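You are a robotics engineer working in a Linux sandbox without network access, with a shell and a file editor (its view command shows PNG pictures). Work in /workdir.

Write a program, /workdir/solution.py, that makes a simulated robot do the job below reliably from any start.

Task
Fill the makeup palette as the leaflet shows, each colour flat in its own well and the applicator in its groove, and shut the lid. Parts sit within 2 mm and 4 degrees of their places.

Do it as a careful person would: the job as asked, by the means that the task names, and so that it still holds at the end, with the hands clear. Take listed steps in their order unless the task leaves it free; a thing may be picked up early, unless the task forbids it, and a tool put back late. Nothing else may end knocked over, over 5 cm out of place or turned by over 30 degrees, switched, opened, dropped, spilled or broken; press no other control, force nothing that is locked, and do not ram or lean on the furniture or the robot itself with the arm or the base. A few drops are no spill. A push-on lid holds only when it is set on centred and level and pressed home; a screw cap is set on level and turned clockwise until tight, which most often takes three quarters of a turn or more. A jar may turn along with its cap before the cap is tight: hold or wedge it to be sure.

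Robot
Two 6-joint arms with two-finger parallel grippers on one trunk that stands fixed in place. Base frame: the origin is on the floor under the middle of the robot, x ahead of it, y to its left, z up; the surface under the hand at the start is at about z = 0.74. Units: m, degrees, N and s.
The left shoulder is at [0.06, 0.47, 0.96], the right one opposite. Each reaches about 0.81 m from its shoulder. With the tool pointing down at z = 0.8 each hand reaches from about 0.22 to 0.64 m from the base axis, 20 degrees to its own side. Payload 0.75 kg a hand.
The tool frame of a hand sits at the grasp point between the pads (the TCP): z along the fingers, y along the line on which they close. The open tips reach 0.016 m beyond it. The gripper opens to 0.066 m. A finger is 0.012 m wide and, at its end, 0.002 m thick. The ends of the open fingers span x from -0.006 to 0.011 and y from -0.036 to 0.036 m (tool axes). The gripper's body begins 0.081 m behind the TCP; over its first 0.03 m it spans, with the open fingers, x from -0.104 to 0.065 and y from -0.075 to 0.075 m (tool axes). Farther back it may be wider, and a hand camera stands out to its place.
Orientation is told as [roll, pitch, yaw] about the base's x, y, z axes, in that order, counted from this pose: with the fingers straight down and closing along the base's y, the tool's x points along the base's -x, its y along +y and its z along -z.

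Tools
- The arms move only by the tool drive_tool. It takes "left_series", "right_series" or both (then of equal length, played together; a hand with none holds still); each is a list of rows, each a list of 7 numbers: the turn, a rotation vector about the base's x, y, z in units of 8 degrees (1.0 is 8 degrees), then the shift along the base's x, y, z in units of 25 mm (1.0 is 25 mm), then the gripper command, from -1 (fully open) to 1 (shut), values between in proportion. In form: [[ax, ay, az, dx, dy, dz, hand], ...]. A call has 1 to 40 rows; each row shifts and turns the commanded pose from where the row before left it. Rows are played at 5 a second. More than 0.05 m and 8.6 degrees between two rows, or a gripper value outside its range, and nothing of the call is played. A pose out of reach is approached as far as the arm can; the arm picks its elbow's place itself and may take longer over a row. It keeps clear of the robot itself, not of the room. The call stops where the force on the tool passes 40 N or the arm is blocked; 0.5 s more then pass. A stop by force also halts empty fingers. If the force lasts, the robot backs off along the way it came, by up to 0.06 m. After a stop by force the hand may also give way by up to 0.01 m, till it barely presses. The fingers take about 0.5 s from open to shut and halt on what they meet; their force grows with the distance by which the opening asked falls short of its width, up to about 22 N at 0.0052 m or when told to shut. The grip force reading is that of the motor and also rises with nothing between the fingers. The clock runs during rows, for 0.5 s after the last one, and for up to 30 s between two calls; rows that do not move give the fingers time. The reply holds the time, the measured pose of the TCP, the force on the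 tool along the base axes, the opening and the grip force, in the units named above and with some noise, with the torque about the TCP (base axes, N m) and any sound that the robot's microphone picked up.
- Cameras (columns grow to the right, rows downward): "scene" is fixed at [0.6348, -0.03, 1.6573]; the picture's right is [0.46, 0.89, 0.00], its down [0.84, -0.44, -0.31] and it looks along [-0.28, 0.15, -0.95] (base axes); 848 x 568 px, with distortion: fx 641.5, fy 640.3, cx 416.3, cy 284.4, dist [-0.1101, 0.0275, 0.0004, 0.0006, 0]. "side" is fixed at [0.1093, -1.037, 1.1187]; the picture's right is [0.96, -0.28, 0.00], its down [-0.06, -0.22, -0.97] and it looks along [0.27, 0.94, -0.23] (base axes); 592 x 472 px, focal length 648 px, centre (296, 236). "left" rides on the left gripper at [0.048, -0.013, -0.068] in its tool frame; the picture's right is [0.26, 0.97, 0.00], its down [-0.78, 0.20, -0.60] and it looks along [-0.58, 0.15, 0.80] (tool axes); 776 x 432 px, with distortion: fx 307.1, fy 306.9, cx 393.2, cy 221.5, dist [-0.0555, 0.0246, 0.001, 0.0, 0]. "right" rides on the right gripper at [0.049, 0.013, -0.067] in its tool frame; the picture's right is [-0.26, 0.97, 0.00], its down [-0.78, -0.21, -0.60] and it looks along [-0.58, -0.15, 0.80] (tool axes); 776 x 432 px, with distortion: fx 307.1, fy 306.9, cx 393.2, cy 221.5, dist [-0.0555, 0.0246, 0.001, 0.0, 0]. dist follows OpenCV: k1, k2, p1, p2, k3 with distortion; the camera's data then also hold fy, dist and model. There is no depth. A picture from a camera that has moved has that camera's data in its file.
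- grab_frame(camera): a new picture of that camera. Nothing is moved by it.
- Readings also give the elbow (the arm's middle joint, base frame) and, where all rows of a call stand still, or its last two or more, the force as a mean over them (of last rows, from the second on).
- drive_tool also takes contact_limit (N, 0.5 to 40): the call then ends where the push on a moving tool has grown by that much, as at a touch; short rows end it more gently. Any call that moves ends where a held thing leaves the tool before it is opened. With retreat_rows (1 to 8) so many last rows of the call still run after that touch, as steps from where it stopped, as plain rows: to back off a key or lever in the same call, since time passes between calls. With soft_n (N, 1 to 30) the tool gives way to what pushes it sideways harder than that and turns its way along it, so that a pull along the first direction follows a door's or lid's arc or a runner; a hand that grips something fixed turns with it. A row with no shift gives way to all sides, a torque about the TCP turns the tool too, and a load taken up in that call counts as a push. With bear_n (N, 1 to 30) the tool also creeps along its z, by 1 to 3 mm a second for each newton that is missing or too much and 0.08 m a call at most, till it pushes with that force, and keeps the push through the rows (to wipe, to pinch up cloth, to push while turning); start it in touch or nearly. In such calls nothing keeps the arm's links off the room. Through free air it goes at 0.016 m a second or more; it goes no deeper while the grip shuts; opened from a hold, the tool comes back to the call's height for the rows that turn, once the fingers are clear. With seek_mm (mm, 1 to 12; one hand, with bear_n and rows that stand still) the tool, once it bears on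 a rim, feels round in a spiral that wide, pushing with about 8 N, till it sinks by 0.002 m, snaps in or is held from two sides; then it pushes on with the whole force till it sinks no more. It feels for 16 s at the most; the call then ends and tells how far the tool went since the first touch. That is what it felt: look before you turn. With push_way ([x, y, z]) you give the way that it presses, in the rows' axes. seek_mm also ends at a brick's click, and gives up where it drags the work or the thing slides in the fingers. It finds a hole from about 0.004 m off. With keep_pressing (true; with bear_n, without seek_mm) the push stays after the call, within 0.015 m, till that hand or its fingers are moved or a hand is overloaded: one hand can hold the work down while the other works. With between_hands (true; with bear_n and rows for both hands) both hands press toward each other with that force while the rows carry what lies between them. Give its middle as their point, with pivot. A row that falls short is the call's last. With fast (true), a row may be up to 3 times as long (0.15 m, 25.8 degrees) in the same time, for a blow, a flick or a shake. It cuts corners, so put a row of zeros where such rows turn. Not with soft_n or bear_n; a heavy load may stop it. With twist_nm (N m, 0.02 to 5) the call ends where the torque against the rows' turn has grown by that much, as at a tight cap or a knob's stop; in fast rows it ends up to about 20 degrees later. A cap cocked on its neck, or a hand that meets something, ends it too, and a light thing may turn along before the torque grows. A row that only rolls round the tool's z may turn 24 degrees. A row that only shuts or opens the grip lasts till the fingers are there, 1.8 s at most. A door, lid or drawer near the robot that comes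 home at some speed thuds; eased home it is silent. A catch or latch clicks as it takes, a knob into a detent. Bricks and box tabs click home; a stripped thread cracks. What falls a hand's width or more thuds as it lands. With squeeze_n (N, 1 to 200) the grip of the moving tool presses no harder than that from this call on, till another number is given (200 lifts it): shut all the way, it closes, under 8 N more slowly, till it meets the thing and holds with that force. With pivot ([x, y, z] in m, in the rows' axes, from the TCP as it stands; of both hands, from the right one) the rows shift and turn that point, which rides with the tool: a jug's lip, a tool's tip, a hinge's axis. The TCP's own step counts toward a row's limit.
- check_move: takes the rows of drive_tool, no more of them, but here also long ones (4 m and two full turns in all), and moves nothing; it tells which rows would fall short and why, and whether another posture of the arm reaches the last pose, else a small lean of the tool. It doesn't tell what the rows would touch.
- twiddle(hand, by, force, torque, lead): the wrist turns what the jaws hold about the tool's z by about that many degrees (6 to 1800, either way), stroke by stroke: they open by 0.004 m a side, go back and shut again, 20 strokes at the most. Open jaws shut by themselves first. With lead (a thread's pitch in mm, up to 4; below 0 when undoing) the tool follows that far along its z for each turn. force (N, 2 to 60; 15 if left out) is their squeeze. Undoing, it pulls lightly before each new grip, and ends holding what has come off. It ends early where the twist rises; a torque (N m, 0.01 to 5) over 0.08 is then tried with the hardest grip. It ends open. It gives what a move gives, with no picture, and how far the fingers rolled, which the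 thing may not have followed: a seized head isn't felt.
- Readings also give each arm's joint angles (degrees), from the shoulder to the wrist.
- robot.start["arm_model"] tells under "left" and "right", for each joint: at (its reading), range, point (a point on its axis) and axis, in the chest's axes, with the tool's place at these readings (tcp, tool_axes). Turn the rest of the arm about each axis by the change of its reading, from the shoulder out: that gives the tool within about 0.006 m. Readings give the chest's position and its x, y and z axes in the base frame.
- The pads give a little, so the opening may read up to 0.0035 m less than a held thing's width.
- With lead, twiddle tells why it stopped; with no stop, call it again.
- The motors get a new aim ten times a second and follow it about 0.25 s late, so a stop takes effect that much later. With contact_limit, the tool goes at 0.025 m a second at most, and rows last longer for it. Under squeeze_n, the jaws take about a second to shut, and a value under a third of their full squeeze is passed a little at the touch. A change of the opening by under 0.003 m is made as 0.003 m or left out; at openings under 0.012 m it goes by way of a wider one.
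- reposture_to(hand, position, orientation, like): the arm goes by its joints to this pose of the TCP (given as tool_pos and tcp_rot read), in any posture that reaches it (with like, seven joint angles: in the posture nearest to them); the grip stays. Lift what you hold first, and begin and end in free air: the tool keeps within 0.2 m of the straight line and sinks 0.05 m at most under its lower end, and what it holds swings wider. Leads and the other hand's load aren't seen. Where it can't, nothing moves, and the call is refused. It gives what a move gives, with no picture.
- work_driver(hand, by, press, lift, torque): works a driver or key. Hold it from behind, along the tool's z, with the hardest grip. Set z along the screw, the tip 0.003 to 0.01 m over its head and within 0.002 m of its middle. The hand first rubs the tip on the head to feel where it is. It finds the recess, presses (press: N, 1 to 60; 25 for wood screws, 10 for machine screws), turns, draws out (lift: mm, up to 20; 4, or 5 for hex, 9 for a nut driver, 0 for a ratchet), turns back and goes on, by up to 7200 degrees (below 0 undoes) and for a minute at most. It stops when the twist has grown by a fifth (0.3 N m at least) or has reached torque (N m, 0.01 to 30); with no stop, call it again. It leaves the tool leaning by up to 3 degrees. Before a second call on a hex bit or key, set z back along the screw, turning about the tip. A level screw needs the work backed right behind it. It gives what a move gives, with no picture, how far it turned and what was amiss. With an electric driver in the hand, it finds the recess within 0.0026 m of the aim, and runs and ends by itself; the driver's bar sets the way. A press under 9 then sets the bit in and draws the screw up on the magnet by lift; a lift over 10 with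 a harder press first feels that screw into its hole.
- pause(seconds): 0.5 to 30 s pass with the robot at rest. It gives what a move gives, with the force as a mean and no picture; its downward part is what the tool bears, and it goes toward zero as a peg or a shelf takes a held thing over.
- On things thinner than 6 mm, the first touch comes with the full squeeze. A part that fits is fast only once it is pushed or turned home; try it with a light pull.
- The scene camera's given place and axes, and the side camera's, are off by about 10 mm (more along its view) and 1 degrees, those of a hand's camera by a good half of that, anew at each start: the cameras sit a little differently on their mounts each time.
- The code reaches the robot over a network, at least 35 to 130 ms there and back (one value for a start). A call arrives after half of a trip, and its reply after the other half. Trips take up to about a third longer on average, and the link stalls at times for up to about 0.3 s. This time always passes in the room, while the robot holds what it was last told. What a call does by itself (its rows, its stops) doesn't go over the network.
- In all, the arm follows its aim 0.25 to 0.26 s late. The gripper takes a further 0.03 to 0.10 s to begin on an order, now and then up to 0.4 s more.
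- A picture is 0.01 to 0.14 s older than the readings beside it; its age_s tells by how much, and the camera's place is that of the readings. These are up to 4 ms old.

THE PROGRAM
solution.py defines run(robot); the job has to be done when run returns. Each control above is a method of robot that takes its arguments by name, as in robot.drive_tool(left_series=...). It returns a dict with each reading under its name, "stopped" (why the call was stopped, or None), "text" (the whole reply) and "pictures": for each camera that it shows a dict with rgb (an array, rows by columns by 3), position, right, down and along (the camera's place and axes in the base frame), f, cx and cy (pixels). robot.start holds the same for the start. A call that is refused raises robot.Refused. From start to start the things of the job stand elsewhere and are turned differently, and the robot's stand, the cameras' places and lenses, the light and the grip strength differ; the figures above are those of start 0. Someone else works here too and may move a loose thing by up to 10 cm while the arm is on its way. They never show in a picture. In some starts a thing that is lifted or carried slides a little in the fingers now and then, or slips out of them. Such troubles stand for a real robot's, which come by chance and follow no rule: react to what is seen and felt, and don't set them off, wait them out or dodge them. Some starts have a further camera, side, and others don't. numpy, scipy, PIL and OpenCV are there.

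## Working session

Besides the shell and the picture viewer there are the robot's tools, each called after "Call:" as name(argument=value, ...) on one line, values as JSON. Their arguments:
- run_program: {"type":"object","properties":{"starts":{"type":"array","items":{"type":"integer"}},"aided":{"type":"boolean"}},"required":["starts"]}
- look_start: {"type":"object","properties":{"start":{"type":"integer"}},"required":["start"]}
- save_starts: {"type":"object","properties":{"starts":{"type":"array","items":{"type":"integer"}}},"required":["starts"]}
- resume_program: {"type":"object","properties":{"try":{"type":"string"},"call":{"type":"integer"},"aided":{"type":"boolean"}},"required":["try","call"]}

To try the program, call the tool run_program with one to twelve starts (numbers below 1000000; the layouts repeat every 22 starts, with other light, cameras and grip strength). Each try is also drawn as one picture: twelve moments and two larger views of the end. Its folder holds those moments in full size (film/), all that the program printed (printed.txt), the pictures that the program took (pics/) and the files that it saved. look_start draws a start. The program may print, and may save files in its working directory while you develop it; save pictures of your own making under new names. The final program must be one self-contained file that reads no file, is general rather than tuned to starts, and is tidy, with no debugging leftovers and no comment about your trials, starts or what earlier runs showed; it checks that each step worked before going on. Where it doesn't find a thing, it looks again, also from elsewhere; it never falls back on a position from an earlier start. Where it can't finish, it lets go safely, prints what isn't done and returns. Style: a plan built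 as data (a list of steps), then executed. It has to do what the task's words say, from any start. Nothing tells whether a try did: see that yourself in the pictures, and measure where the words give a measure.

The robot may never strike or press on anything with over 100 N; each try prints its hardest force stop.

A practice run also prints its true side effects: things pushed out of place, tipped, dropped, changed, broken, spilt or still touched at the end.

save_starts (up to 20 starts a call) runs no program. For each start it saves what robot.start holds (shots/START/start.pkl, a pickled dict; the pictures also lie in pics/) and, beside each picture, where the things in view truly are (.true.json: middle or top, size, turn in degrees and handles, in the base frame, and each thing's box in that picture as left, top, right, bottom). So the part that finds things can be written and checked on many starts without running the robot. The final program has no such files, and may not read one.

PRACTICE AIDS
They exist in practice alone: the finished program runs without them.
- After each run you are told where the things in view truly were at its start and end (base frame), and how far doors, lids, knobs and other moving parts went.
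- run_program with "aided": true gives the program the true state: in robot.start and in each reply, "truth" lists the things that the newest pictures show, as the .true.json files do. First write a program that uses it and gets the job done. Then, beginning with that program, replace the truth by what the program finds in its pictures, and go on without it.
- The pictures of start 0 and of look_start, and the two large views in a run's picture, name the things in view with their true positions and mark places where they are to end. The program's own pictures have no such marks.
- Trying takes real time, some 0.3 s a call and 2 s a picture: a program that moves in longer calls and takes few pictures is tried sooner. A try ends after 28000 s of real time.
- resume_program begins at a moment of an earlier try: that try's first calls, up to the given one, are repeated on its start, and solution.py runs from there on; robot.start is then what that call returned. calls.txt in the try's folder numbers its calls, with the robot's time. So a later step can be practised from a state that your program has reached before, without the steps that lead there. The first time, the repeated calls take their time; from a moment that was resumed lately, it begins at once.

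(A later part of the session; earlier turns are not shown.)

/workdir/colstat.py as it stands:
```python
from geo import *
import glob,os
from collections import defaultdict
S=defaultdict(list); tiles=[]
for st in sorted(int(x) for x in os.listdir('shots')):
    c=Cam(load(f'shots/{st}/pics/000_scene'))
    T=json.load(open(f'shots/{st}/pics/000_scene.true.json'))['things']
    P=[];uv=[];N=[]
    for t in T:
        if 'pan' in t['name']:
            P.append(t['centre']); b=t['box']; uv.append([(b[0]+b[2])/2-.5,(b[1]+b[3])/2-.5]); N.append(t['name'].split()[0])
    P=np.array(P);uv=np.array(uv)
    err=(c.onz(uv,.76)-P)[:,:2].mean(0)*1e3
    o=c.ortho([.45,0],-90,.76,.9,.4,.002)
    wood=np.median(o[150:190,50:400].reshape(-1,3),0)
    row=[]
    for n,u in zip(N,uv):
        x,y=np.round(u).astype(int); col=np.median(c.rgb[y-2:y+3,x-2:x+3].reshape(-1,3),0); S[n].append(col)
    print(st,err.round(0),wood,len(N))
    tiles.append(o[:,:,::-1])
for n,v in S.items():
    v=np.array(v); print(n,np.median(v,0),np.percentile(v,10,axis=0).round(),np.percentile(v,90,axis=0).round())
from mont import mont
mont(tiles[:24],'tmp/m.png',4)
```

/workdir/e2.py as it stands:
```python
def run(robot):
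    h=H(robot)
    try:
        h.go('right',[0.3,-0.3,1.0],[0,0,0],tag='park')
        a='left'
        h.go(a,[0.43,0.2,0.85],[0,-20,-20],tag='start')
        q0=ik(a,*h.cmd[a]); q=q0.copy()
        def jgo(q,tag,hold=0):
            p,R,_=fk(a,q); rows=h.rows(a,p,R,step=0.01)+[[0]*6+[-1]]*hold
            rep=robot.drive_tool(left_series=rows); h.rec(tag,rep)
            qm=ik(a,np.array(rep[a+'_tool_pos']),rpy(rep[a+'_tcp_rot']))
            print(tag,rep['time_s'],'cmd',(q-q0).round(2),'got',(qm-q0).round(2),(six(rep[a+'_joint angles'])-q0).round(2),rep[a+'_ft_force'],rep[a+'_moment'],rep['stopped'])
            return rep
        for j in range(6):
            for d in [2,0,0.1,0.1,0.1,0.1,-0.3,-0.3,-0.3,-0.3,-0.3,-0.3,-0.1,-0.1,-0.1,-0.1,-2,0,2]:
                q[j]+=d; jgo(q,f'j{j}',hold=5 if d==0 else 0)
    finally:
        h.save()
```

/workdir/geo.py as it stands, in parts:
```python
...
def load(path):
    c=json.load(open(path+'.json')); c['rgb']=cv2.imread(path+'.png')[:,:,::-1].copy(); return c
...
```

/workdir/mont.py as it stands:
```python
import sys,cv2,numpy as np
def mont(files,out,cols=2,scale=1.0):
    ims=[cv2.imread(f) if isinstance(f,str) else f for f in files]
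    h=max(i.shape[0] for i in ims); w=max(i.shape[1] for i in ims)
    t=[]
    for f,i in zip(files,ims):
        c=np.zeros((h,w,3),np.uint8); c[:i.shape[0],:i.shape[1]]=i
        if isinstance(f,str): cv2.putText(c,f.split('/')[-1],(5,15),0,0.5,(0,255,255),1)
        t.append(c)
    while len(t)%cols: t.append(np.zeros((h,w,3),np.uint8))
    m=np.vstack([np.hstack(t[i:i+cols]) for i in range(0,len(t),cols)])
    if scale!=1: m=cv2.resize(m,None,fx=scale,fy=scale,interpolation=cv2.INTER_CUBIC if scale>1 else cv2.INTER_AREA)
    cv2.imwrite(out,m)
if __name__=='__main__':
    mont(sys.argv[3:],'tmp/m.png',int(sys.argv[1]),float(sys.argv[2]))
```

View /workdir/start0/pics/000_scene.png

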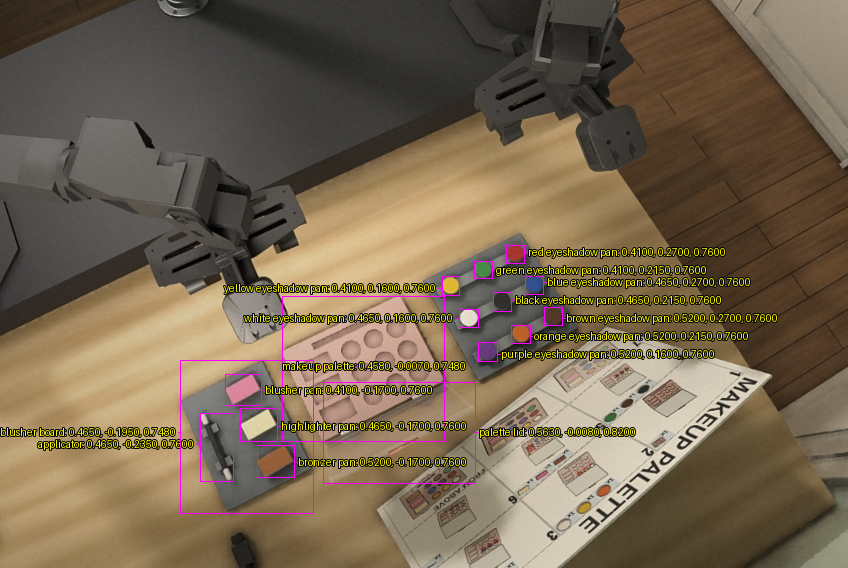

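```bash
cd /workdir; ls shots shots/0 shots/0/pics; python3 - <<'E'
import json,glob
for s in range(22):
    f=glob.glob(f'shots/{s}/pics/*scene.true.json')[0]
    t=json.load(open(f))
    if s==0: print(json.dumps(t)[:5000])
E
cat e4.py; ls runs/004_start0/pics runs/007_start0/pics
```

```text
shots:
0
1
10
11
12
13
14
15
16
17
18
19
2
20
21
22
23
26
3
32
4
5
6
7
8
9

shots/0:
pics
start.pkl

shots/0/pics:
000_left.json
000_left.png
000_left.true.json
000_right.json
000_right.png
000_right.true.json
000_scene.json
000_scene.png
000_scene.true.json
000_side.json
000_side.png
000_side.true.json
{"time_s": 0.0, "things": [{"name": "makeup palette", "centre": [0.458, -0.007, 0.748], "size": [0.19, 0.146, 0.017], "yaw": -91.0, "tilt": 0, "foot_top_z": [0.74, 0.756], "box": [282, 296, 444, 441]}, {"name": "white eyeshadow pan", "centre": [0.465, 0.16, 0.76], "size": [0.026, 0.026, 0.008], "yaw": -90.0, "tilt": 0, "foot_top_z": [0.756, 0.764], "box": [459, 309, 478, 327]}, {"name": "yellow eyeshadow pan", "centre": [0.41, 0.16, 0.76], "size": [0.026, 0.026, 0.008], "yaw": -90.0, "tilt": 0, "foot_top_z": [0.756, 0.764], "box": [442, 276, 459, 295]}, {"name": "orange eyeshadow pan", "centre": [0.52, 0.215, 0.76], "size": [0.026, 0.026, 0.008], "yaw": -90.0, "tilt": 0, "foot_top_z": [0.756, 0.764], "box": [511, 325, 530, 343]}, {"name": "red eyeshadow pan", "centre": [0.41, 0.27, 0.76], "size": [0.026, 0.026, 0.008], "yaw": -90.0, "tilt": 0, "foot_top_z": [0.756, 0.764], "box": [506, 245, 524, 263]}, {"name": "purple eyeshadow pan", "centre": [0.52, 0.16, 0.76], "size": [0.026, 0.026, 0.008], "yaw": -90.0, "tilt": 0, "foot_top_z": [0.756, 0.764], "box": [478, 342, 497, 361]}, {"name": "blue eyeshadow pan", "centre": [0.465, 0.27, 0.76], "size": [0.026, 0.026, 0.008], "yaw": -90.0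, "tilt": 0, "foot_top_z": [0.756, 0.764], "box": [525, 276, 543, 294]}, {"name": "green eyeshadow pan", "centre": [0.41, 0.215, 0.76], "size": [0.026, 0.026, 0.008], "yaw": -90.0, "tilt": 0, "foot_top_z": [0.756, 0.764], "box": [474, 261, 492, 278]}, {"name": "brown eyeshadow pan", "centre": [0.52, 0.27, 0.76], "size": [0.026, 0.026, 0.008], "yaw": -90.0, "tilt": 0, "foot_top_z": [0.756, 0.764], "box": [544, 307, 562, 325]}, {"name": "black eyeshadow pan", "centre": [0.465, 0.215, 0.76], "size": [0.026, 0.026, 0.008], "yaw": -90.0, "tilt": 0, "foot_top_z": [0.756, 0.764], "box": [493, 292, 511, 311]}, {"name": "highlighter pan", "centre": [0.465, -0.17, 0.76], "size": [0.044, 0.026, 0.008], "yaw": -87.0, "tilt": 0, "foot_top_z": [0.756, 0.764], "box": [240, 408, 277, 441]}, {"name": "blusher pan", "centre": [0.41, -0.17, 0.76], "size": [0.044, 0.026, 0.008], "yaw": -87.0, "tilt": 0, "foot_top_z": [0.756, 0.764], "box": [225, 374, 261, 405]}, {"name": "bronzer pan", "centre": [0.52, -0.17, 0.76], "size": [0.044, 0.026, 0.008], "yaw": -87.0, "tilt": 0, "foot_top_z": [0.756, 0.764], "box": [257, 445, 294, 477]}, {"name": "applicator", "centre": [0.465, -0.235, 0.76], "size": [0.1, 0.008, 0.008], "yaw": 0.0, "tilt": 0, "foot_top_z": [0.756, 0.763], "box": [200, 413, 233, 481]}, {"name": "palette lid", "centre": [0.563, -0.008, 0.82], "handles": [[0.59, -0.008, 0.887]], "moves": "turns", "axis": [0.01, 1.0, 0.0], "pivot": [0.528, -0.008, 0.754], "now": 112.8, "shut_open": [0.0, 115.0], "box": [323, 382, 475, 483]}, {"name": "blusher board", "centre": [0.465, -0.195, 0.748], "size": [0.13, 0.17, 0.016], "yaw": -90.0, "tilt": 0, "foot_top_z": [0.74, 0.756], "box": [180, 360, 313, 513]}]}
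def tool(yaw,tilt):
    return Rz(yaw)@Ry(-tilt)@R0
def run(robot):
    h=H(robot)
    T={t['name']:t for t in robot.start['truth']}
    pal=np.array(T['makeup palette']['centre']); blk=np.array(T['black eyeshadow pan']['centre']); hl=np.array(T['highlighter pan']['centre'])
    def jgo(a,q,g=None):
        q0=ik(a,*h.cmd[a]); 
        if g is not None: h.g[a]=g
        n=max(2,int(np.abs(q-q0).max()/4)+1); rows=[]
        for i in range(1,n+1):
            p,R,_=fk(a,q0+(q-q0)*i/n); rows+=h.rows(a,p,R,step=0.04)
        for i in range(0,len(rows),40):
            rep=robot.drive_tool(**{a+'_series':rows[i:i+40]}); h.rec('',rep)
            if rep['stopped']: print(rep['stopped'])
    def tip(a,p,yaw,tilt,g=None,look=True):
        R=tool(yaw,tilt); q=ik(a,np.array(p)-R[:,2]*.016,R)
        if q is None or q[2]<30 or q[4]<15 or abs(q[5])>170: print('skip',p,yaw,tilt,q); return
        jgo(a,q,g)
        if look: h.look(a,tag=f'{a} {yaw} {tilt}'); print(a,np.round(p,3),yaw,tilt,q.round(0))
    try:
        for a,s in (('left',1),('right',-1)):
            tip(a,[0.28,s*0.3,0.95],0,0,look=False)
        for a in ('left','right'):
            for g in (-1,-0.5,0,0.3,0.7,1):
                h.g[a]=g; rep=robot.drive_tool(**{a+'_series':[[0]*6+[g]]*4}); h.rec('',rep); h.look(a,tag='finger')
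            h.g[a]=-1
        h.look('scene','scene')
        a='left'
        w=pal+[-0.03,0.035,0]; w[2]=0.785; b=blk.copy(); b[2]=0.79; up=np.array([0,0,0.06])
        for yaw,tilt in ((-30,0),(-30,15),(-30,30),(0,25),(-70,25)):
            tip(a,b+up,yaw,tilt,g=-0.3,look=False); tip(a,b,yaw,tilt); tip(a,b+up/2,yaw,tilt,look=False)
            tip(a,w+up/2,yaw,tilt,look=False); tip(a,w,yaw,tilt); tip(a,w+up,yaw,tilt,look=False)
        tip(a,[0.35,0.2,0.92],0,0,look=False)
        tip(a,[0.35,0.2,0.92],120,0,look=False)
        for yaw,tilt in ((165,-15),(165,-30),(190,-25)):
            tip(a,b+up,yaw,tilt,g=-0.3,look=False); tip(a,b,yaw,tilt); tip(a,b+up/2,yaw,tilt,look=False)
            tip(a,w+up/2,yaw,tilt,look=False); tip(a,w,yaw,tilt); tip(a,w+up,yaw,tilt,look=False)
        tip(a,[0.28,0.3,0.95],120,0,look=False)
        a='right'
        w=pal+[-0.03,-0.045,0]; w[2]=0.785; b=hl+[0,-0.02,0]; b[2]=0.79
        for yaw,tilt in ((0,0),(0,25),(90,25),(40,30)):
            tip(a,b+up,yaw,tilt,g=-0.8,look=False); tip(a,b,yaw,tilt); tip(a,b+up/2,yaw,tilt,look=False)
            tip(a,w+up/2,yaw,tilt,look=False); tip(a,w,yaw,tilt); tip(a,w+up,yaw,tilt,look=False)
        tip(a,[0.35,-0.2,0.92],0,0,look=False)
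        tip(a,[0.35,-0.2,0.92],-120,0,look=False)
        for yaw,tilt in ((180,-25),(-90,-25)):
            tip(a,b+up,yaw,tilt,look=False); tip(a,b,yaw,tilt); tip(a,b+up/2,yaw,tilt,look=False)
            tip(a,w+up/2,yaw,tilt,look=False); tip(a,w,yaw,tilt); tip(a,w+up,yaw,tilt,look=False)
    finally:
        h.save()
runs/004_start0/pics:
000_left.json
000_left.png
000_right.json
000_right.png
000_scene.json
000_scene.png
000_side.json
000_side.png
003_left.json
003_left.png
006_left.json
006_left.png
009_left.json
009_left.png
011_left.json
011_left.png
014_left.json
014_left.png
016_left.json
016_left.png
018_left.json
018_left.png
020_left.json
020_left.png
021_side.json
021_side.png
024_left.json
024_left.png
070_right.json
070_right.png
072_right.json
072_right.png
073_side.json
073_side.png
077_right.json
077_right.png
078_side.json
078_side.png
079_scene.json
079_scene.png

runs/007_start0/pics:
000_left.json
000_left.png
000_right.json
000_right.png
000_scene.json
000_scene.png
000_side.json
000_side.png
005_left.json
005_left.png
007_left.json
007_left.png
009_left.json
009_left.png
012_left.json
012_left.png
014_left.json
014_left.png
016_left.json
016_left.png
018_right.json
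018_right.png
021_right.json
021_right.png
023_right.json
023_right.png
025_right.json
025_right.png
027_right.json
027_right.png
030_right.json
030_right.png
031_scene.json
031_scene.png
034_left.json
034_left.png
039_left.json
039_left.png
044_left.json
044_left.png
049_left.json
049_left.png
055_left.json
055_left.png
059_left.json
059_left.png
064_left.json
064_left.png
069_left.json
069_left.png
074_left.json
074_left.png
085_left.json
085_left.png
090_left.json
090_left.png
094_left.json
094_left.png
099_left.json
099_left.png
104_left.json
104_left.png
108_left.json
108_left.png
117_right.json
117_right.png
121_right.json
121_right.png
126_right.json
126_right.png
130_right.json
130_right.png
135_right.json
135_right.png
139_right.json
139_right.png
146_right.json
146_right.png
155_right.json
155_right.png
159_right.json
159_right.png
165_right.json
165_right.png
169_right.json
169_right.png
```

```bash
cd /workdir; python3 - <<'E'
import json,glob
for s in range(22):
    t={x['name']:x for x in json.load(open(f'shots/{s}/pics/000_scene.true.json'))['things']}
    g=lambda n:(t[n]['centre'][:2]+[t[n].get('yaw')]) if n in t else None
    print(s,'pal',g('makeup palette'),'blk',g('black eyeshadow pan'),'hl',g('highlighter pan'),'app',g('applicator'),'lid',t.get('palette lid',{}).get('now'))
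E
python3 mont.py 2 1.0 runs/007_start0/pics/{034,039,055,059,085,090,117,121}_*.png
```

```text
0 pal [0.458, -0.007, -91.0] blk [0.465, 0.215, -90.0] hl [0.465, -0.17, -87.0] app [0.465, -0.235, 0.0] lid 112.8
1 pal [0.512, -0.095, -82.0] blk [0.542, 0.118, -92.0] hl [0.525, -0.27, -85.0] app [0.527, -0.334, 2.0] lid None
2 pal [0.456, 0.009, -97.0] blk [0.465, 0.215, -90.0] hl [0.465, -0.17, -87.0] app [0.465, -0.235, 0.0] lid 112.8
3 pal [0.507, -0.055, -95.0] blk [0.515, 0.165, -90.0] hl [0.529, -0.217, -86.0] app [0.53, -0.282, 1.0] lid 112.8
4 pal [0.478, -0.127, -171.0] blk [0.465, 0.065, -90.0] hl [0.464, -0.307, -85.0] app [0.467, -0.372, 2.0] lid 113.5
5 pal [0.487, -0.051, -95.0] blk [0.517, 0.164, -85.0] hl [0.515, -0.22, -87.0] app [0.515, -0.285, 0.0] lid 112.8
6 pal [0.465, -0.099, -97.0] blk [0.483, 0.115, -91.0] hl [0.471, -0.271, -85.0] app [0.473, -0.335, 2.0] lid 112.8
7 pal [0.503, -0.092, -97.0] blk [0.515, 0.115, -90.0] hl [0.523, -0.262, -82.0] app [0.528, -0.327, 5.0] lid 112.8
8 pal [0.505, 0.041, -97.0] blk [0.515, 0.265, -90.0] hl [0.515, -0.12, -87.0] app [0.515, -0.185, 0.0] lid None
9 pal [0.492, -0.046, -87.0] blk [0.524, 0.167, -93.0] hl [0.515, -0.22, -87.0] app [0.515, -0.285, 0.0] lid 112.8
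10 pal [0.453, -0.036, 175.0] blk [0.465, 0.165, -90.0] hl [0.468, -0.214, -88.0] app [0.467, -0.279, -1.0] lid 113.5
11 pal [0.511, -0.005, -96.0] blk [0.515, 0.215, -90.0] hl [0.515, -0.17, -87.0] app [0.515, -0.235, 0.0] lid 112.8
12 pal [0.463, 0.033, -89.0] blk [0.478, 0.264, -96.0] hl [0.465, -0.12, -87.0] app [0.465, -0.185, 0.0] lid None
13 pal [0.492, -0.038, -96.0] blk [0.515, 0.165, -90.0] hl [0.515, -0.22, -87.0] app [0.515, -0.285, 0.0] lid 112.8
14 pal [0.513, -0.009, -94.0] blk [0.54, 0.215, -90.0] hl [0.515, -0.17, -87.0] app [0.515, -0.235, 0.0] lid 112.8
15 pal [0.536, 0.007, 79.0] blk [0.515, 0.215, -90.0] hl [0.525, -0.164, -85.0] app [0.527, -0.229, 2.0] lid 113.5
16 pal [0.449, -0.112, -93.0] blk [0.465, 0.116, -88.0] hl [0.465, -0.27, -87.0] app [0.465, -0.335, 0.0] lid 112.8
17 pal [0.439, -0.1, -104.0] blk [0.465, 0.115, -90.0] hl [0.465, -0.27, -87.0] app [0.465, -0.335, 0.0] lid 112.8
18 pal [0.446, -0.162, -88.0] blk [0.483, 0.066, -87.0] hl [0.465, -0.32, -87.0] app [0.465, -0.385, 0.0] lid 112.8
19 pal [0.499, 0.045, -85.0] blk [0.53, 0.258, -94.0] hl [0.527, -0.114, -89.0] app [0.525, -0.179, -2.0] lid 112.8
20 pal [0.488, -0.111, -91.0] blk [0.515, 0.115, -90.0] hl [0.515, -0.27, -87.0] app [0.515, -0.335, 0.0] lid 112.8
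21 pal [0.443, -0.038, -94.0] blk [0.465, 0.165, -90.0] hl [0.465, -0.22, -87.0] app [0.465, -0.285, 0.0] lid 112.8
```

View /workdir/tmp/m.png

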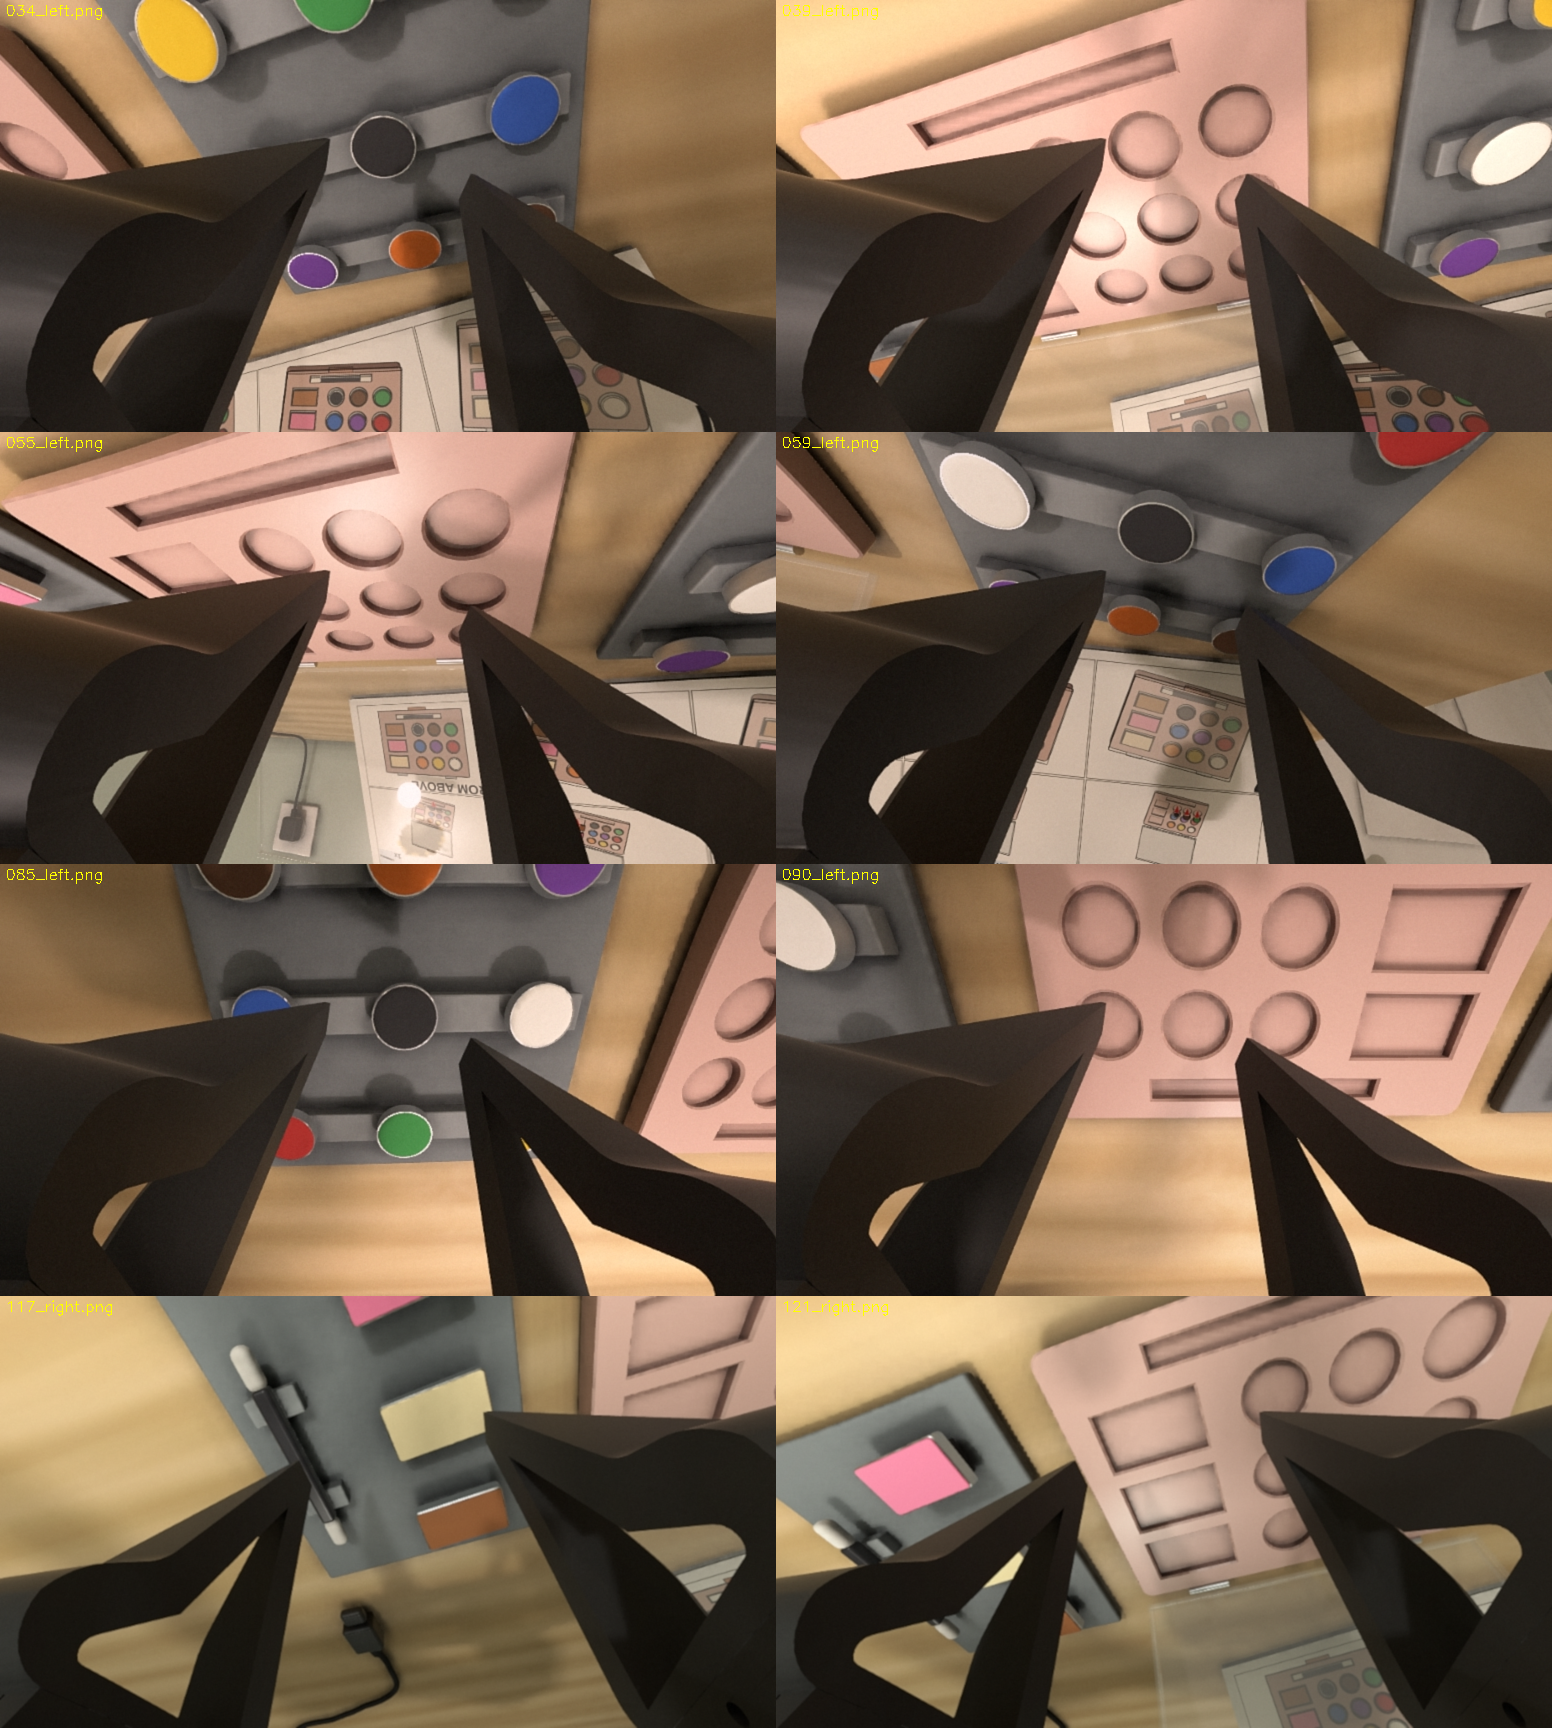

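```bash
cd /workdir; python3 - <<'E'
import cv2,numpy as np
from mont import mont
def crop(f,x,y,w=260,h=170,s=3): return cv2.resize(cv2.imread(f)[y:y+h,x:x+w],None,fx=s,fy=s,interpolation=cv2.INTER_CUBIC)
import glob
print([f[-13:] for f in sorted(glob.glob('runs/007_start12/pics/*.png'))][16:])
print([f[-13:] for f in sorted(glob.glob('runs/007_start21/pics/*.png'))][16:])
d='runs/007_start0/pics/'
mont([crop(d+'090_left.png',330,10),crop(d+'090_left.png',515,10),crop(d+'055_left.png',280,0),crop(d+'121_right.png',290,20),crop(d+'085_left.png',330,80),crop(d+'117_right.png',200,50,w=300,h=190,s=2.6)],'tmp/m.png',2)
E
```

```text
['031_scene.png', '/034_left.png', '/039_left.png', '/044_left.png', '/048_left.png', '/055_left.png', '/060_left.png', '/064_left.png', '/070_left.png', '/075_left.png', '/087_left.png', '/092_left.png', '/099_left.png', '/103_left.png', '/108_left.png', '116_right.png', '120_right.png', '124_right.png', '128_right.png', '133_right.png', '137_right.png', '144_right.png', '153_right.png', '157_right.png', '163_right.png', '167_right.png']
['031_scene.png', '/034_left.png', '/039_left.png', '/043_left.png', '/048_left.png', '/055_left.png', '/060_left.png', '/065_left.png', '/070_left.png', '/075_left.png', '/086_left.png', '/090_left.png', '/095_left.png', '/100_left.png', '/105_left.png', '/109_left.png', '117_right.png', '121_right.png', '126_right.png', '130_right.png', '136_right.png', '140_right.png', '147_right.png', '156_right.png', '161_right.png', '167_right.png', '171_right.png']
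```

View /workdir/tmp/m.png

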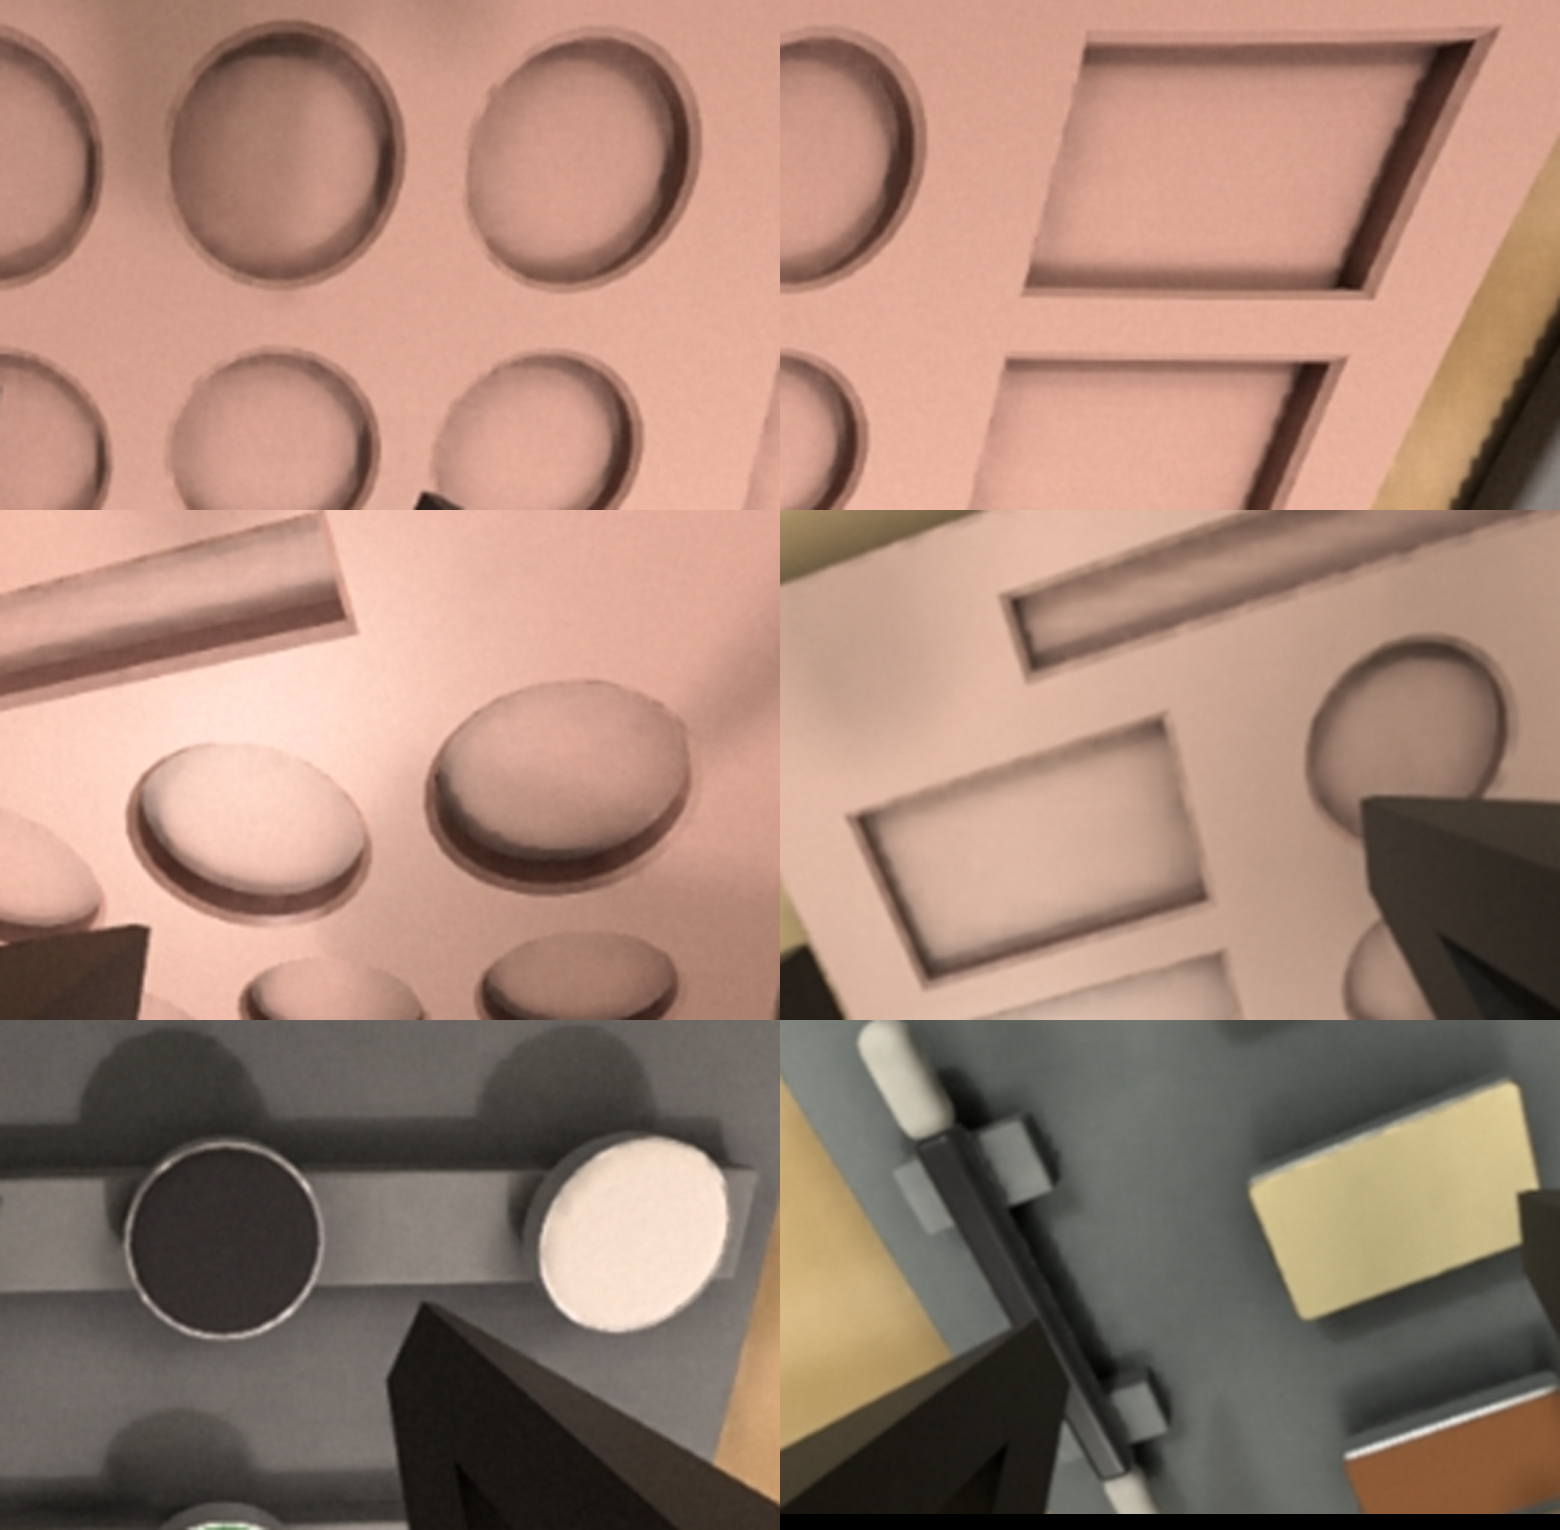

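```bash
mkdir -p /workdir/src /workdir/dev; cd /workdir; mv base.py e1.py e2.py e3.py e4.py colstat.py kin.py geo.py mont.py dev/
cat > src/a_geometry.py <<'E'
"""Fills the makeup palette as its leaflet shows and shuts the lid.

Lengths are in millimetres and angles in degrees; poses are 4 x 4 matrices.
"""
import cv2
import numpy as np
from scipy.spatial.transform import Rotation


# ---------------------------------------------------------------- poses

def pose(position=(0, 0, 0), rotation=np.eye(3)):
    matrix = np.eye(4)
    matrix[:3, :3], matrix[:3, 3] = rotation, position
    return matrix


def rot_z(angle):
    c, s = np.cos(np.radians(angle)), np.sin(np.radians(angle))
    return np.array([[c, -s, 0], [s, c, 0], [0, 0, 1]])


def rot_y(angle):
    c, s = np.cos(np.radians(angle)), np.sin(np.radians(angle))
    return np.array([[c, 0, s], [0, 1, 0], [-s, 0, c]])


def turned(vector):
    return Rotation.from_rotvec(vector, degrees=True).as_matrix()


def turn_of(rotation):
    return Rotation.from_matrix(rotation).as_rotvec(degrees=True)


def carry(frame, points):
    return np.asarray(points, float) @ frame[:3, :3].T + frame[:3, 3]


def nudge(step, pivot=(0, 0, 0)):
    """The motion that shifts by step[:3] and turns by step[3:] about the pivot."""
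    rotation = turned(step[3:])
    return pose(np.asarray(step[:3]) + pivot - rotation @ pivot, rotation)


def yaw_of(frame):
    return np.degrees(np.arctan2(frame[1, 0], frame[0, 0]))


def lean_of(frame):
    return np.degrees(np.arccos(np.clip(frame[2, 2], -1, 1)))


def wrap(angle, period=360):
    return (angle + period / 2) % period - period / 2


def grid(*axes):
    return np.stack(np.meshgrid(*axes, indexing="ij"), -1).reshape(-1, len(axes)).astype(float)


def unit(vectors):
    return vectors / np.maximum(np.linalg.norm(vectors, axis=-1, keepdims=True), 1e-9)


inv, norm = np.linalg.inv, np.linalg.norm
E
cat > dev/v0.py <<'E'
import sys,pickle,json
exec(open('/workdir/src/a_geometry.py').read())
R0=np.diag([-1.,1,-1])
def toolpose(rep,h): return pose(np.array(rep[h+'_tool_pos'])*1000,Rotation.from_euler('xyz',rep[h+'_tcp_rot'],degrees=True).as_matrix()@R0)
class View:
    def __init__(self,picture):
        self.rgb=picture['rgb'].astype(np.float32)
        self.focal=np.array([picture['f'],picture.get('fy',picture['f'])]); self.centre=np.array([picture['cx'],picture['cy']],float)
        self.dist=np.array(picture.get('dist',[0]*5),float)
        u,_,v=np.linalg.svd(np.array([picture['right'],picture['down'],picture['along']],float).T)
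        self.pose=pose(np.array(picture['position'])*1000,u@v)
        self.free=np.ones(self.rgb.shape[:2],np.uint8); self.free[:3]=self.free[-3:]=0; self.free[:,:3]=self.free[:,-3:]=0
    def project(self,points):
        xy=points[...,:2]/np.maximum(points[...,2:],1); x,y=xy[...,0],xy[...,1]; r=np.minimum(x*x+y*y,4)
        k1,k2,p1,p2,k3=self.dist; g=1+r*(k1+r*(k2+r*k3))
        return np.stack([x*g+2*p1*x*y+p2*(r+2*x*x),y*g+p1*(r+2*y*y)+2*p2*x*y],-1)*self.focal+self.centre
def sample(image,uv):
    m=uv.reshape(-1,uv.shape[-2],2).astype(np.float32)
    out=cv2.remap(image,m,None,cv2.INTER_LINEAR)
    return out.reshape(uv.shape[:-1]+image.shape[2:])
def ring(r,n=36):
    a=np.arange(n)*2*np.pi/n; out=np.c_[np.cos(a),np.sin(a),0*a]; return out*r,out
def box(hx,hy,step=3,corner=2):
    P=[];O=[]
    for o,h,l in (((1,0),hx,hy),((-1,0),hx,hy),((0,1),hy,hx),((0,-1),hy,hx)):
        t=np.linspace(-l+corner,l-corner,max(2,int(2*l/step))); o=np.array(o+(0,),float)
        P.append(o*h+t[:,None]*np.array([-o[1],o[0],0])); O.append(np.tile(o,(len(t),1)))
    return np.vstack(P),np.vstack(O)
def data(starts=(0,12,21)):
    for s in starts:
        L=pickle.load(open(f'/workdir/runs/007_start{s}/log.pkl','rb'))
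        for i,e in enumerate(L):
            if e.get('pictures'):
                j=i
                while 'left_tool_pos' not in L[j]: j-=1
                c=list(e['pictures'])[0]
                yield s,i,c,e['tag'],e['pictures'][c],L[j],{t['name']:t for t in e['truth']}
E
cat > dev/t1.py <<'E'
exec(open('/workdir/dev/v0.py').read())
G=dict(rr=13.5,rx=22.5,ry=13.5,gx=51,gy=4.5,ch=1.0,cz=1.0,u0=-68,du=36,ur=58,v0=44,dv=36,gv=-57,gu=0,L=-95,Rr=95,F=-71,B=71)
def model(G,eye):
    P=[];O=[];K=[];ID=[]
    W=[(ring(G['rr']),(G['u0']+i*G['du'],G['v0']-j*G['dv'])) for i in range(3) for j in range(3)]
    W+=[(box(G['rx'],G['ry']),(G['ur'],G['v0']-j*G['dv'])) for j in range(3)]+[(box(G['gx'],G['gy']),(G['gu'],G['gv']))]
    for (p,o),c in W:
        p=p+[c[0],c[1],0]; P.append(p); O.append(o); K.append(np.zeros(len(p)))
    p,o=box(95,71,4,8); p=p.copy()
    p[o[:,0]>0,0]=G['Rr']; p[o[:,0]<0,0]=G['L']; p[o[:,1]>0,1]=G['B']; p[o[:,1]<0,1]=G['F']
    P.append(p);O.append(o);K.append(np.ones(len(p)))
    P,O,K=np.vstack(P),np.vstack(O),np.concatenate(K)
    ray=unit(P-eye); facing=(ray*O).sum(1)
    far=(K==0)&(facing>0.15); near=(K==0)&(facing<-0.3)
    P=P+np.where(near[:,None],O*G['ch'],0)-np.where(far[:,None],[0,0,G['cz']],0)
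    return P,O,K+2*near,far|near|((K==1)&(O[:,1]<.5))
def flat(v,T,P,O):
    uv=v.project(carry(T,P)); t=unit(v.project(carry(T,P+np.cross([0,0,.1],O)))-uv)
    return uv,np.c_[t[:,1],-t[:,0]]   # inward
def measure(v,T,P,O,K,reach):
    uv,n=flat(v,T,P,O); t=np.arange(-reach-1,reach+1.01,.5)
    pts=uv[:,None]+t[None,:,None]*n[:,None]
    prof=sample(v.soft,pts); ok=sample(v.free,pts).min(1)>0
    c=np.where((K==1)[:,None],unit(prof[:,-3:].mean(1)-prof[:,:3].mean(1)),-np.ones(3)/3**.5)
    s=(prof*c[:,None]).sum(2); r=(s[:,2:]-s[:,:-2])/(norm(prof,axis=2).max(1)[:,None]+20); t=t[1:-1]
    k=(r*np.exp(-.5*(t/reach)**2))[:,1:-1].argmax(1)+1; i=np.arange(len(k))
    a,b,d=r[i,k-1],r[i,k],r[i,k+1]; ok&=(b>=a)&(b>=d)&(b>.012)
    off=t[k]+.25*(d-a)/np.maximum(2*b-a-d,1e-9)*ok
    return uv+off[:,None]*n,n,ok*np.clip(b/.05,0,1)
def refine(v,T0,G,reaches=(10,6,6,3,3)):
    T=T0.copy()
    for reach in reaches:
        P,O,K,use=model(G,inv(T)[:3,3]); q,n,w=measure(v,T,P,O,K,reach); w=w*use
        for it in range(4):
            f=lambda x:((v.project(carry(T@nudge(x),P))-q)*n).sum(1)
            r=f(np.zeros(6)); J=np.stack([(f(d)-r)/.01 for d in np.eye(6)*.01],1)
            ww=w/(1+(r/(reach/5))**2)
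            T=T@nudge(-np.linalg.solve(J.T@(J*ww[:,None])+np.eye(6)*.05,J.T@(ww*r)))
    return T,(w*(abs(r)<1)).sum(),(P,O,K,use,q,n,w,r)
def search(v,T0,G):
    P,O,K,use=model(G,inv(T0)[:3,3]); P,O=P[use&(K!=1)],O[use&(K!=1)]
    uv,n=flat(v,T0,P,O)
    g=cv2.GaussianBlur(np.log(v.rgb.mean(2)+10),(0,0),3); gr=np.dstack([cv2.Sobel(g,-1,1,0),cv2.Sobel(g,-1,0,1)])/8*v.free[...,None]
    S=grid(np.arange(-20,21,2.),np.arange(-20,21,2.),np.arange(-20,21,4.))
    uv=v.project(carry(T0,P)[None]+(S@T0[:3,:3].T)[:,None])
    sc=np.tanh(-(sample(gr,uv)*n).sum(2)/.015).sum(1)
    out=[]
    for _ in range(4):
        k=sc.argmax(); out.append(T0@pose(S[k])); sc[norm(S-S[k],axis=1)<7]=-1e9
    return out
if __name__=='__main__':
  res=[];ims=[]
  for s,i,c,tag,pic,rep,tr in data():
    if c=='scene' or tag=='finger' or 'makeup palette' not in tr: continue
    t=tr['makeup palette']; W=pose(np.array(t['centre'][:2]+[.754])*1000,rot_z(t['yaw']))@pose((0,-2,0))
    tool=toolpose(rep,c)
    if norm(tool[:2,3]-W[:2,3])>90: continue
    v=View(pic); v.soft=cv2.GaussianBlur(v.rgb,(0,0),.6)
    dark=cv2.morphologyEx((v.rgb.max(2)<75).astype(np.uint8),cv2.MORPH_OPEN,np.ones((7,7))); v.free[cv2.dilate(dark,np.ones((9,9)))>0]=0
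    T0=inv(v.pose)@W
    T,sc,d=max((refine(v,T,G) for T in search(v,T0,G)),key=lambda x:x[1])
    true=W@inv(T); E=true@inv(v.pose)
    print(s,i,tag,'score',round(sc),'rot',turn_of(E[:3,:3]).round(1),'tcp',(carry(E,tool[:3,3])-tool[:3,3]).round(1),'rms',np.sqrt(np.average(np.minimum(d[-1]**2,4),weights=d[-2])).round(2))
    res.append((s,i,c,tag,T,W,rep,pic,d))
  pickle.dump(res,open('/workdir/tmp/palfits.pkl','wb'))
E
time python3 dev/t1.py
```

```text
0 33 left -30 0 score 202 rot [ 1.5  1.1 -0.6] tcp [6.6 3.2 0.5] rms 0.43
0 41 left -30 15 score 230 rot [ 1.7  0.7 -0.3] tcp [ 6.9  3.6 -0.7] rms 0.73
0 46 left -30 30 score 253 rot [1.9 0.1 0.3] tcp [ 8.4  4.5 -0.4] rms 0.64
0 54 left 0 25 score 288 rot [2.1 0.4 0.3] tcp [8.9 6.1 0.5] rms 0.51
0 62 left -70 25 score 329 rot [ 0.8  0.9 -0.9] tcp [ 3.5  0.5 -1. ] rms 0.41
0 73 left 165 -15 score 193 rot [ 1.4  1.9 -0.3] tcp [ 2.5  6.3 -0.9] rms 0.61
0 81 left 165 -30 score 206 rot [ 1.4  1.  -0. ] tcp [ 4.5  7.2 -2.1] rms 0.56
0 89 left 190 -25 score 217 rot [ 1.3  1.3 -0. ] tcp [ 3.6  5.4 -0.8] rms 0.57
0 99 right 0 0 score 198 rot [ 0.8  2.5 -2.9] tcp [ 6.9 -6.2 10.5] rms 0.5
0 107 right 0 25 score 215 rot [ 0.8  2.1 -4. ] tcp [  4.7 -11.2   8.8] rms 0.48
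0 115 right 90 25 score 360 rot [ 2.3  2.8 -3. ] tcp [ 6.5 -2.9 14.4] rms 0.38
0 121 right 40 30 score 287 rot [ 1.2  2.3 -3.9] tcp [  6.9 -10.5  10. ] rms 0.46
0 132 right 180 -25 score 269 rot [ 1.6  3.5 -3.6] tcp [-5.4 -7.5  5. ] rms 0.44
0 141 right -90 -25 score 129 rot [ 0.9  4.2 -2.7] tcp [  3.5 -11.9   9.7] rms 0.56
12 33 left -30 0 score 199 rot [2.1 1.  2.3] tcp [-0.8 -0.5  2.3] rms 0.64
12 41 left -30 15 score 237 rot [1.3 1.3 1.9] tcp [ 0.7 -1.7  0.4] rms 0.69
21 33 left -30 0 score 192 rot [0.4 2.8 3. ] tcp [2.1 6.8 6.3] rms 0.79
21 40 left -30 15 score 258 rot [0.6 2.8 3.6] tcp [1.7 7.9 5.1] rms 0.67
21 46 left -30 30 score 325 rot [0.3 2.3 4.2] tcp [ 4.2 11.4  2.6] rms 0.54
21 54 left 0 25 score 301 rot [0.2 2.1 4.2] tcp [2.9 9.5 3.2] rms 0.61
21 62 left -70 25 score 313 rot [0.1 3.4 2.9] tcp [2.2 7.8 4. ] rms 0.49
21 73 left 165 -15 score 201 rot [0.2 2.6 3.7] tcp [3.1 9.4 5.5] rms 0.65
21 81 left 165 -30 score 245 rot [-0.1  2.   4.2] tcp [ 4.7 12.5  3. ] rms 0.54
21 89 left 190 -25 score 230 rot [-0.   1.8  3.9] tcp [ 2.4 10.2  4. ] rms 0.64
21 99 right 0 0 score 210 rot [-2.2 -1.   0.4] tcp [ 3.4 -3.   5. ] rms 0.71
21 107 right 0 25 score 259 rot [-1.1 -1.1  0.8] tcp [0.4 0.6 7.2] rms 0.48
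21 116 right 90 25 score 351 rot [-2.5 -0.5  1.2] tcp [ 1.  -0.4  2. ] rms 0.4
21 122 right 40 30 score 327 rot [-1.6 -0.2  1.3] tcp [-1.6  0.1  5.5] rms 0.48
21 133 right 180 -25 score 275 rot [-0.7 -2.4  0.9] tcp [-1.5  7.2  6.7] rms 0.49
21 142 right -90 -25 score 112 rot [-1.3 -0.1  1.3] tcp [-5.  -2.9  1.6] rms 0.71
real	0m12.445s
user	0m10.777s
sys	0m1.495s
```

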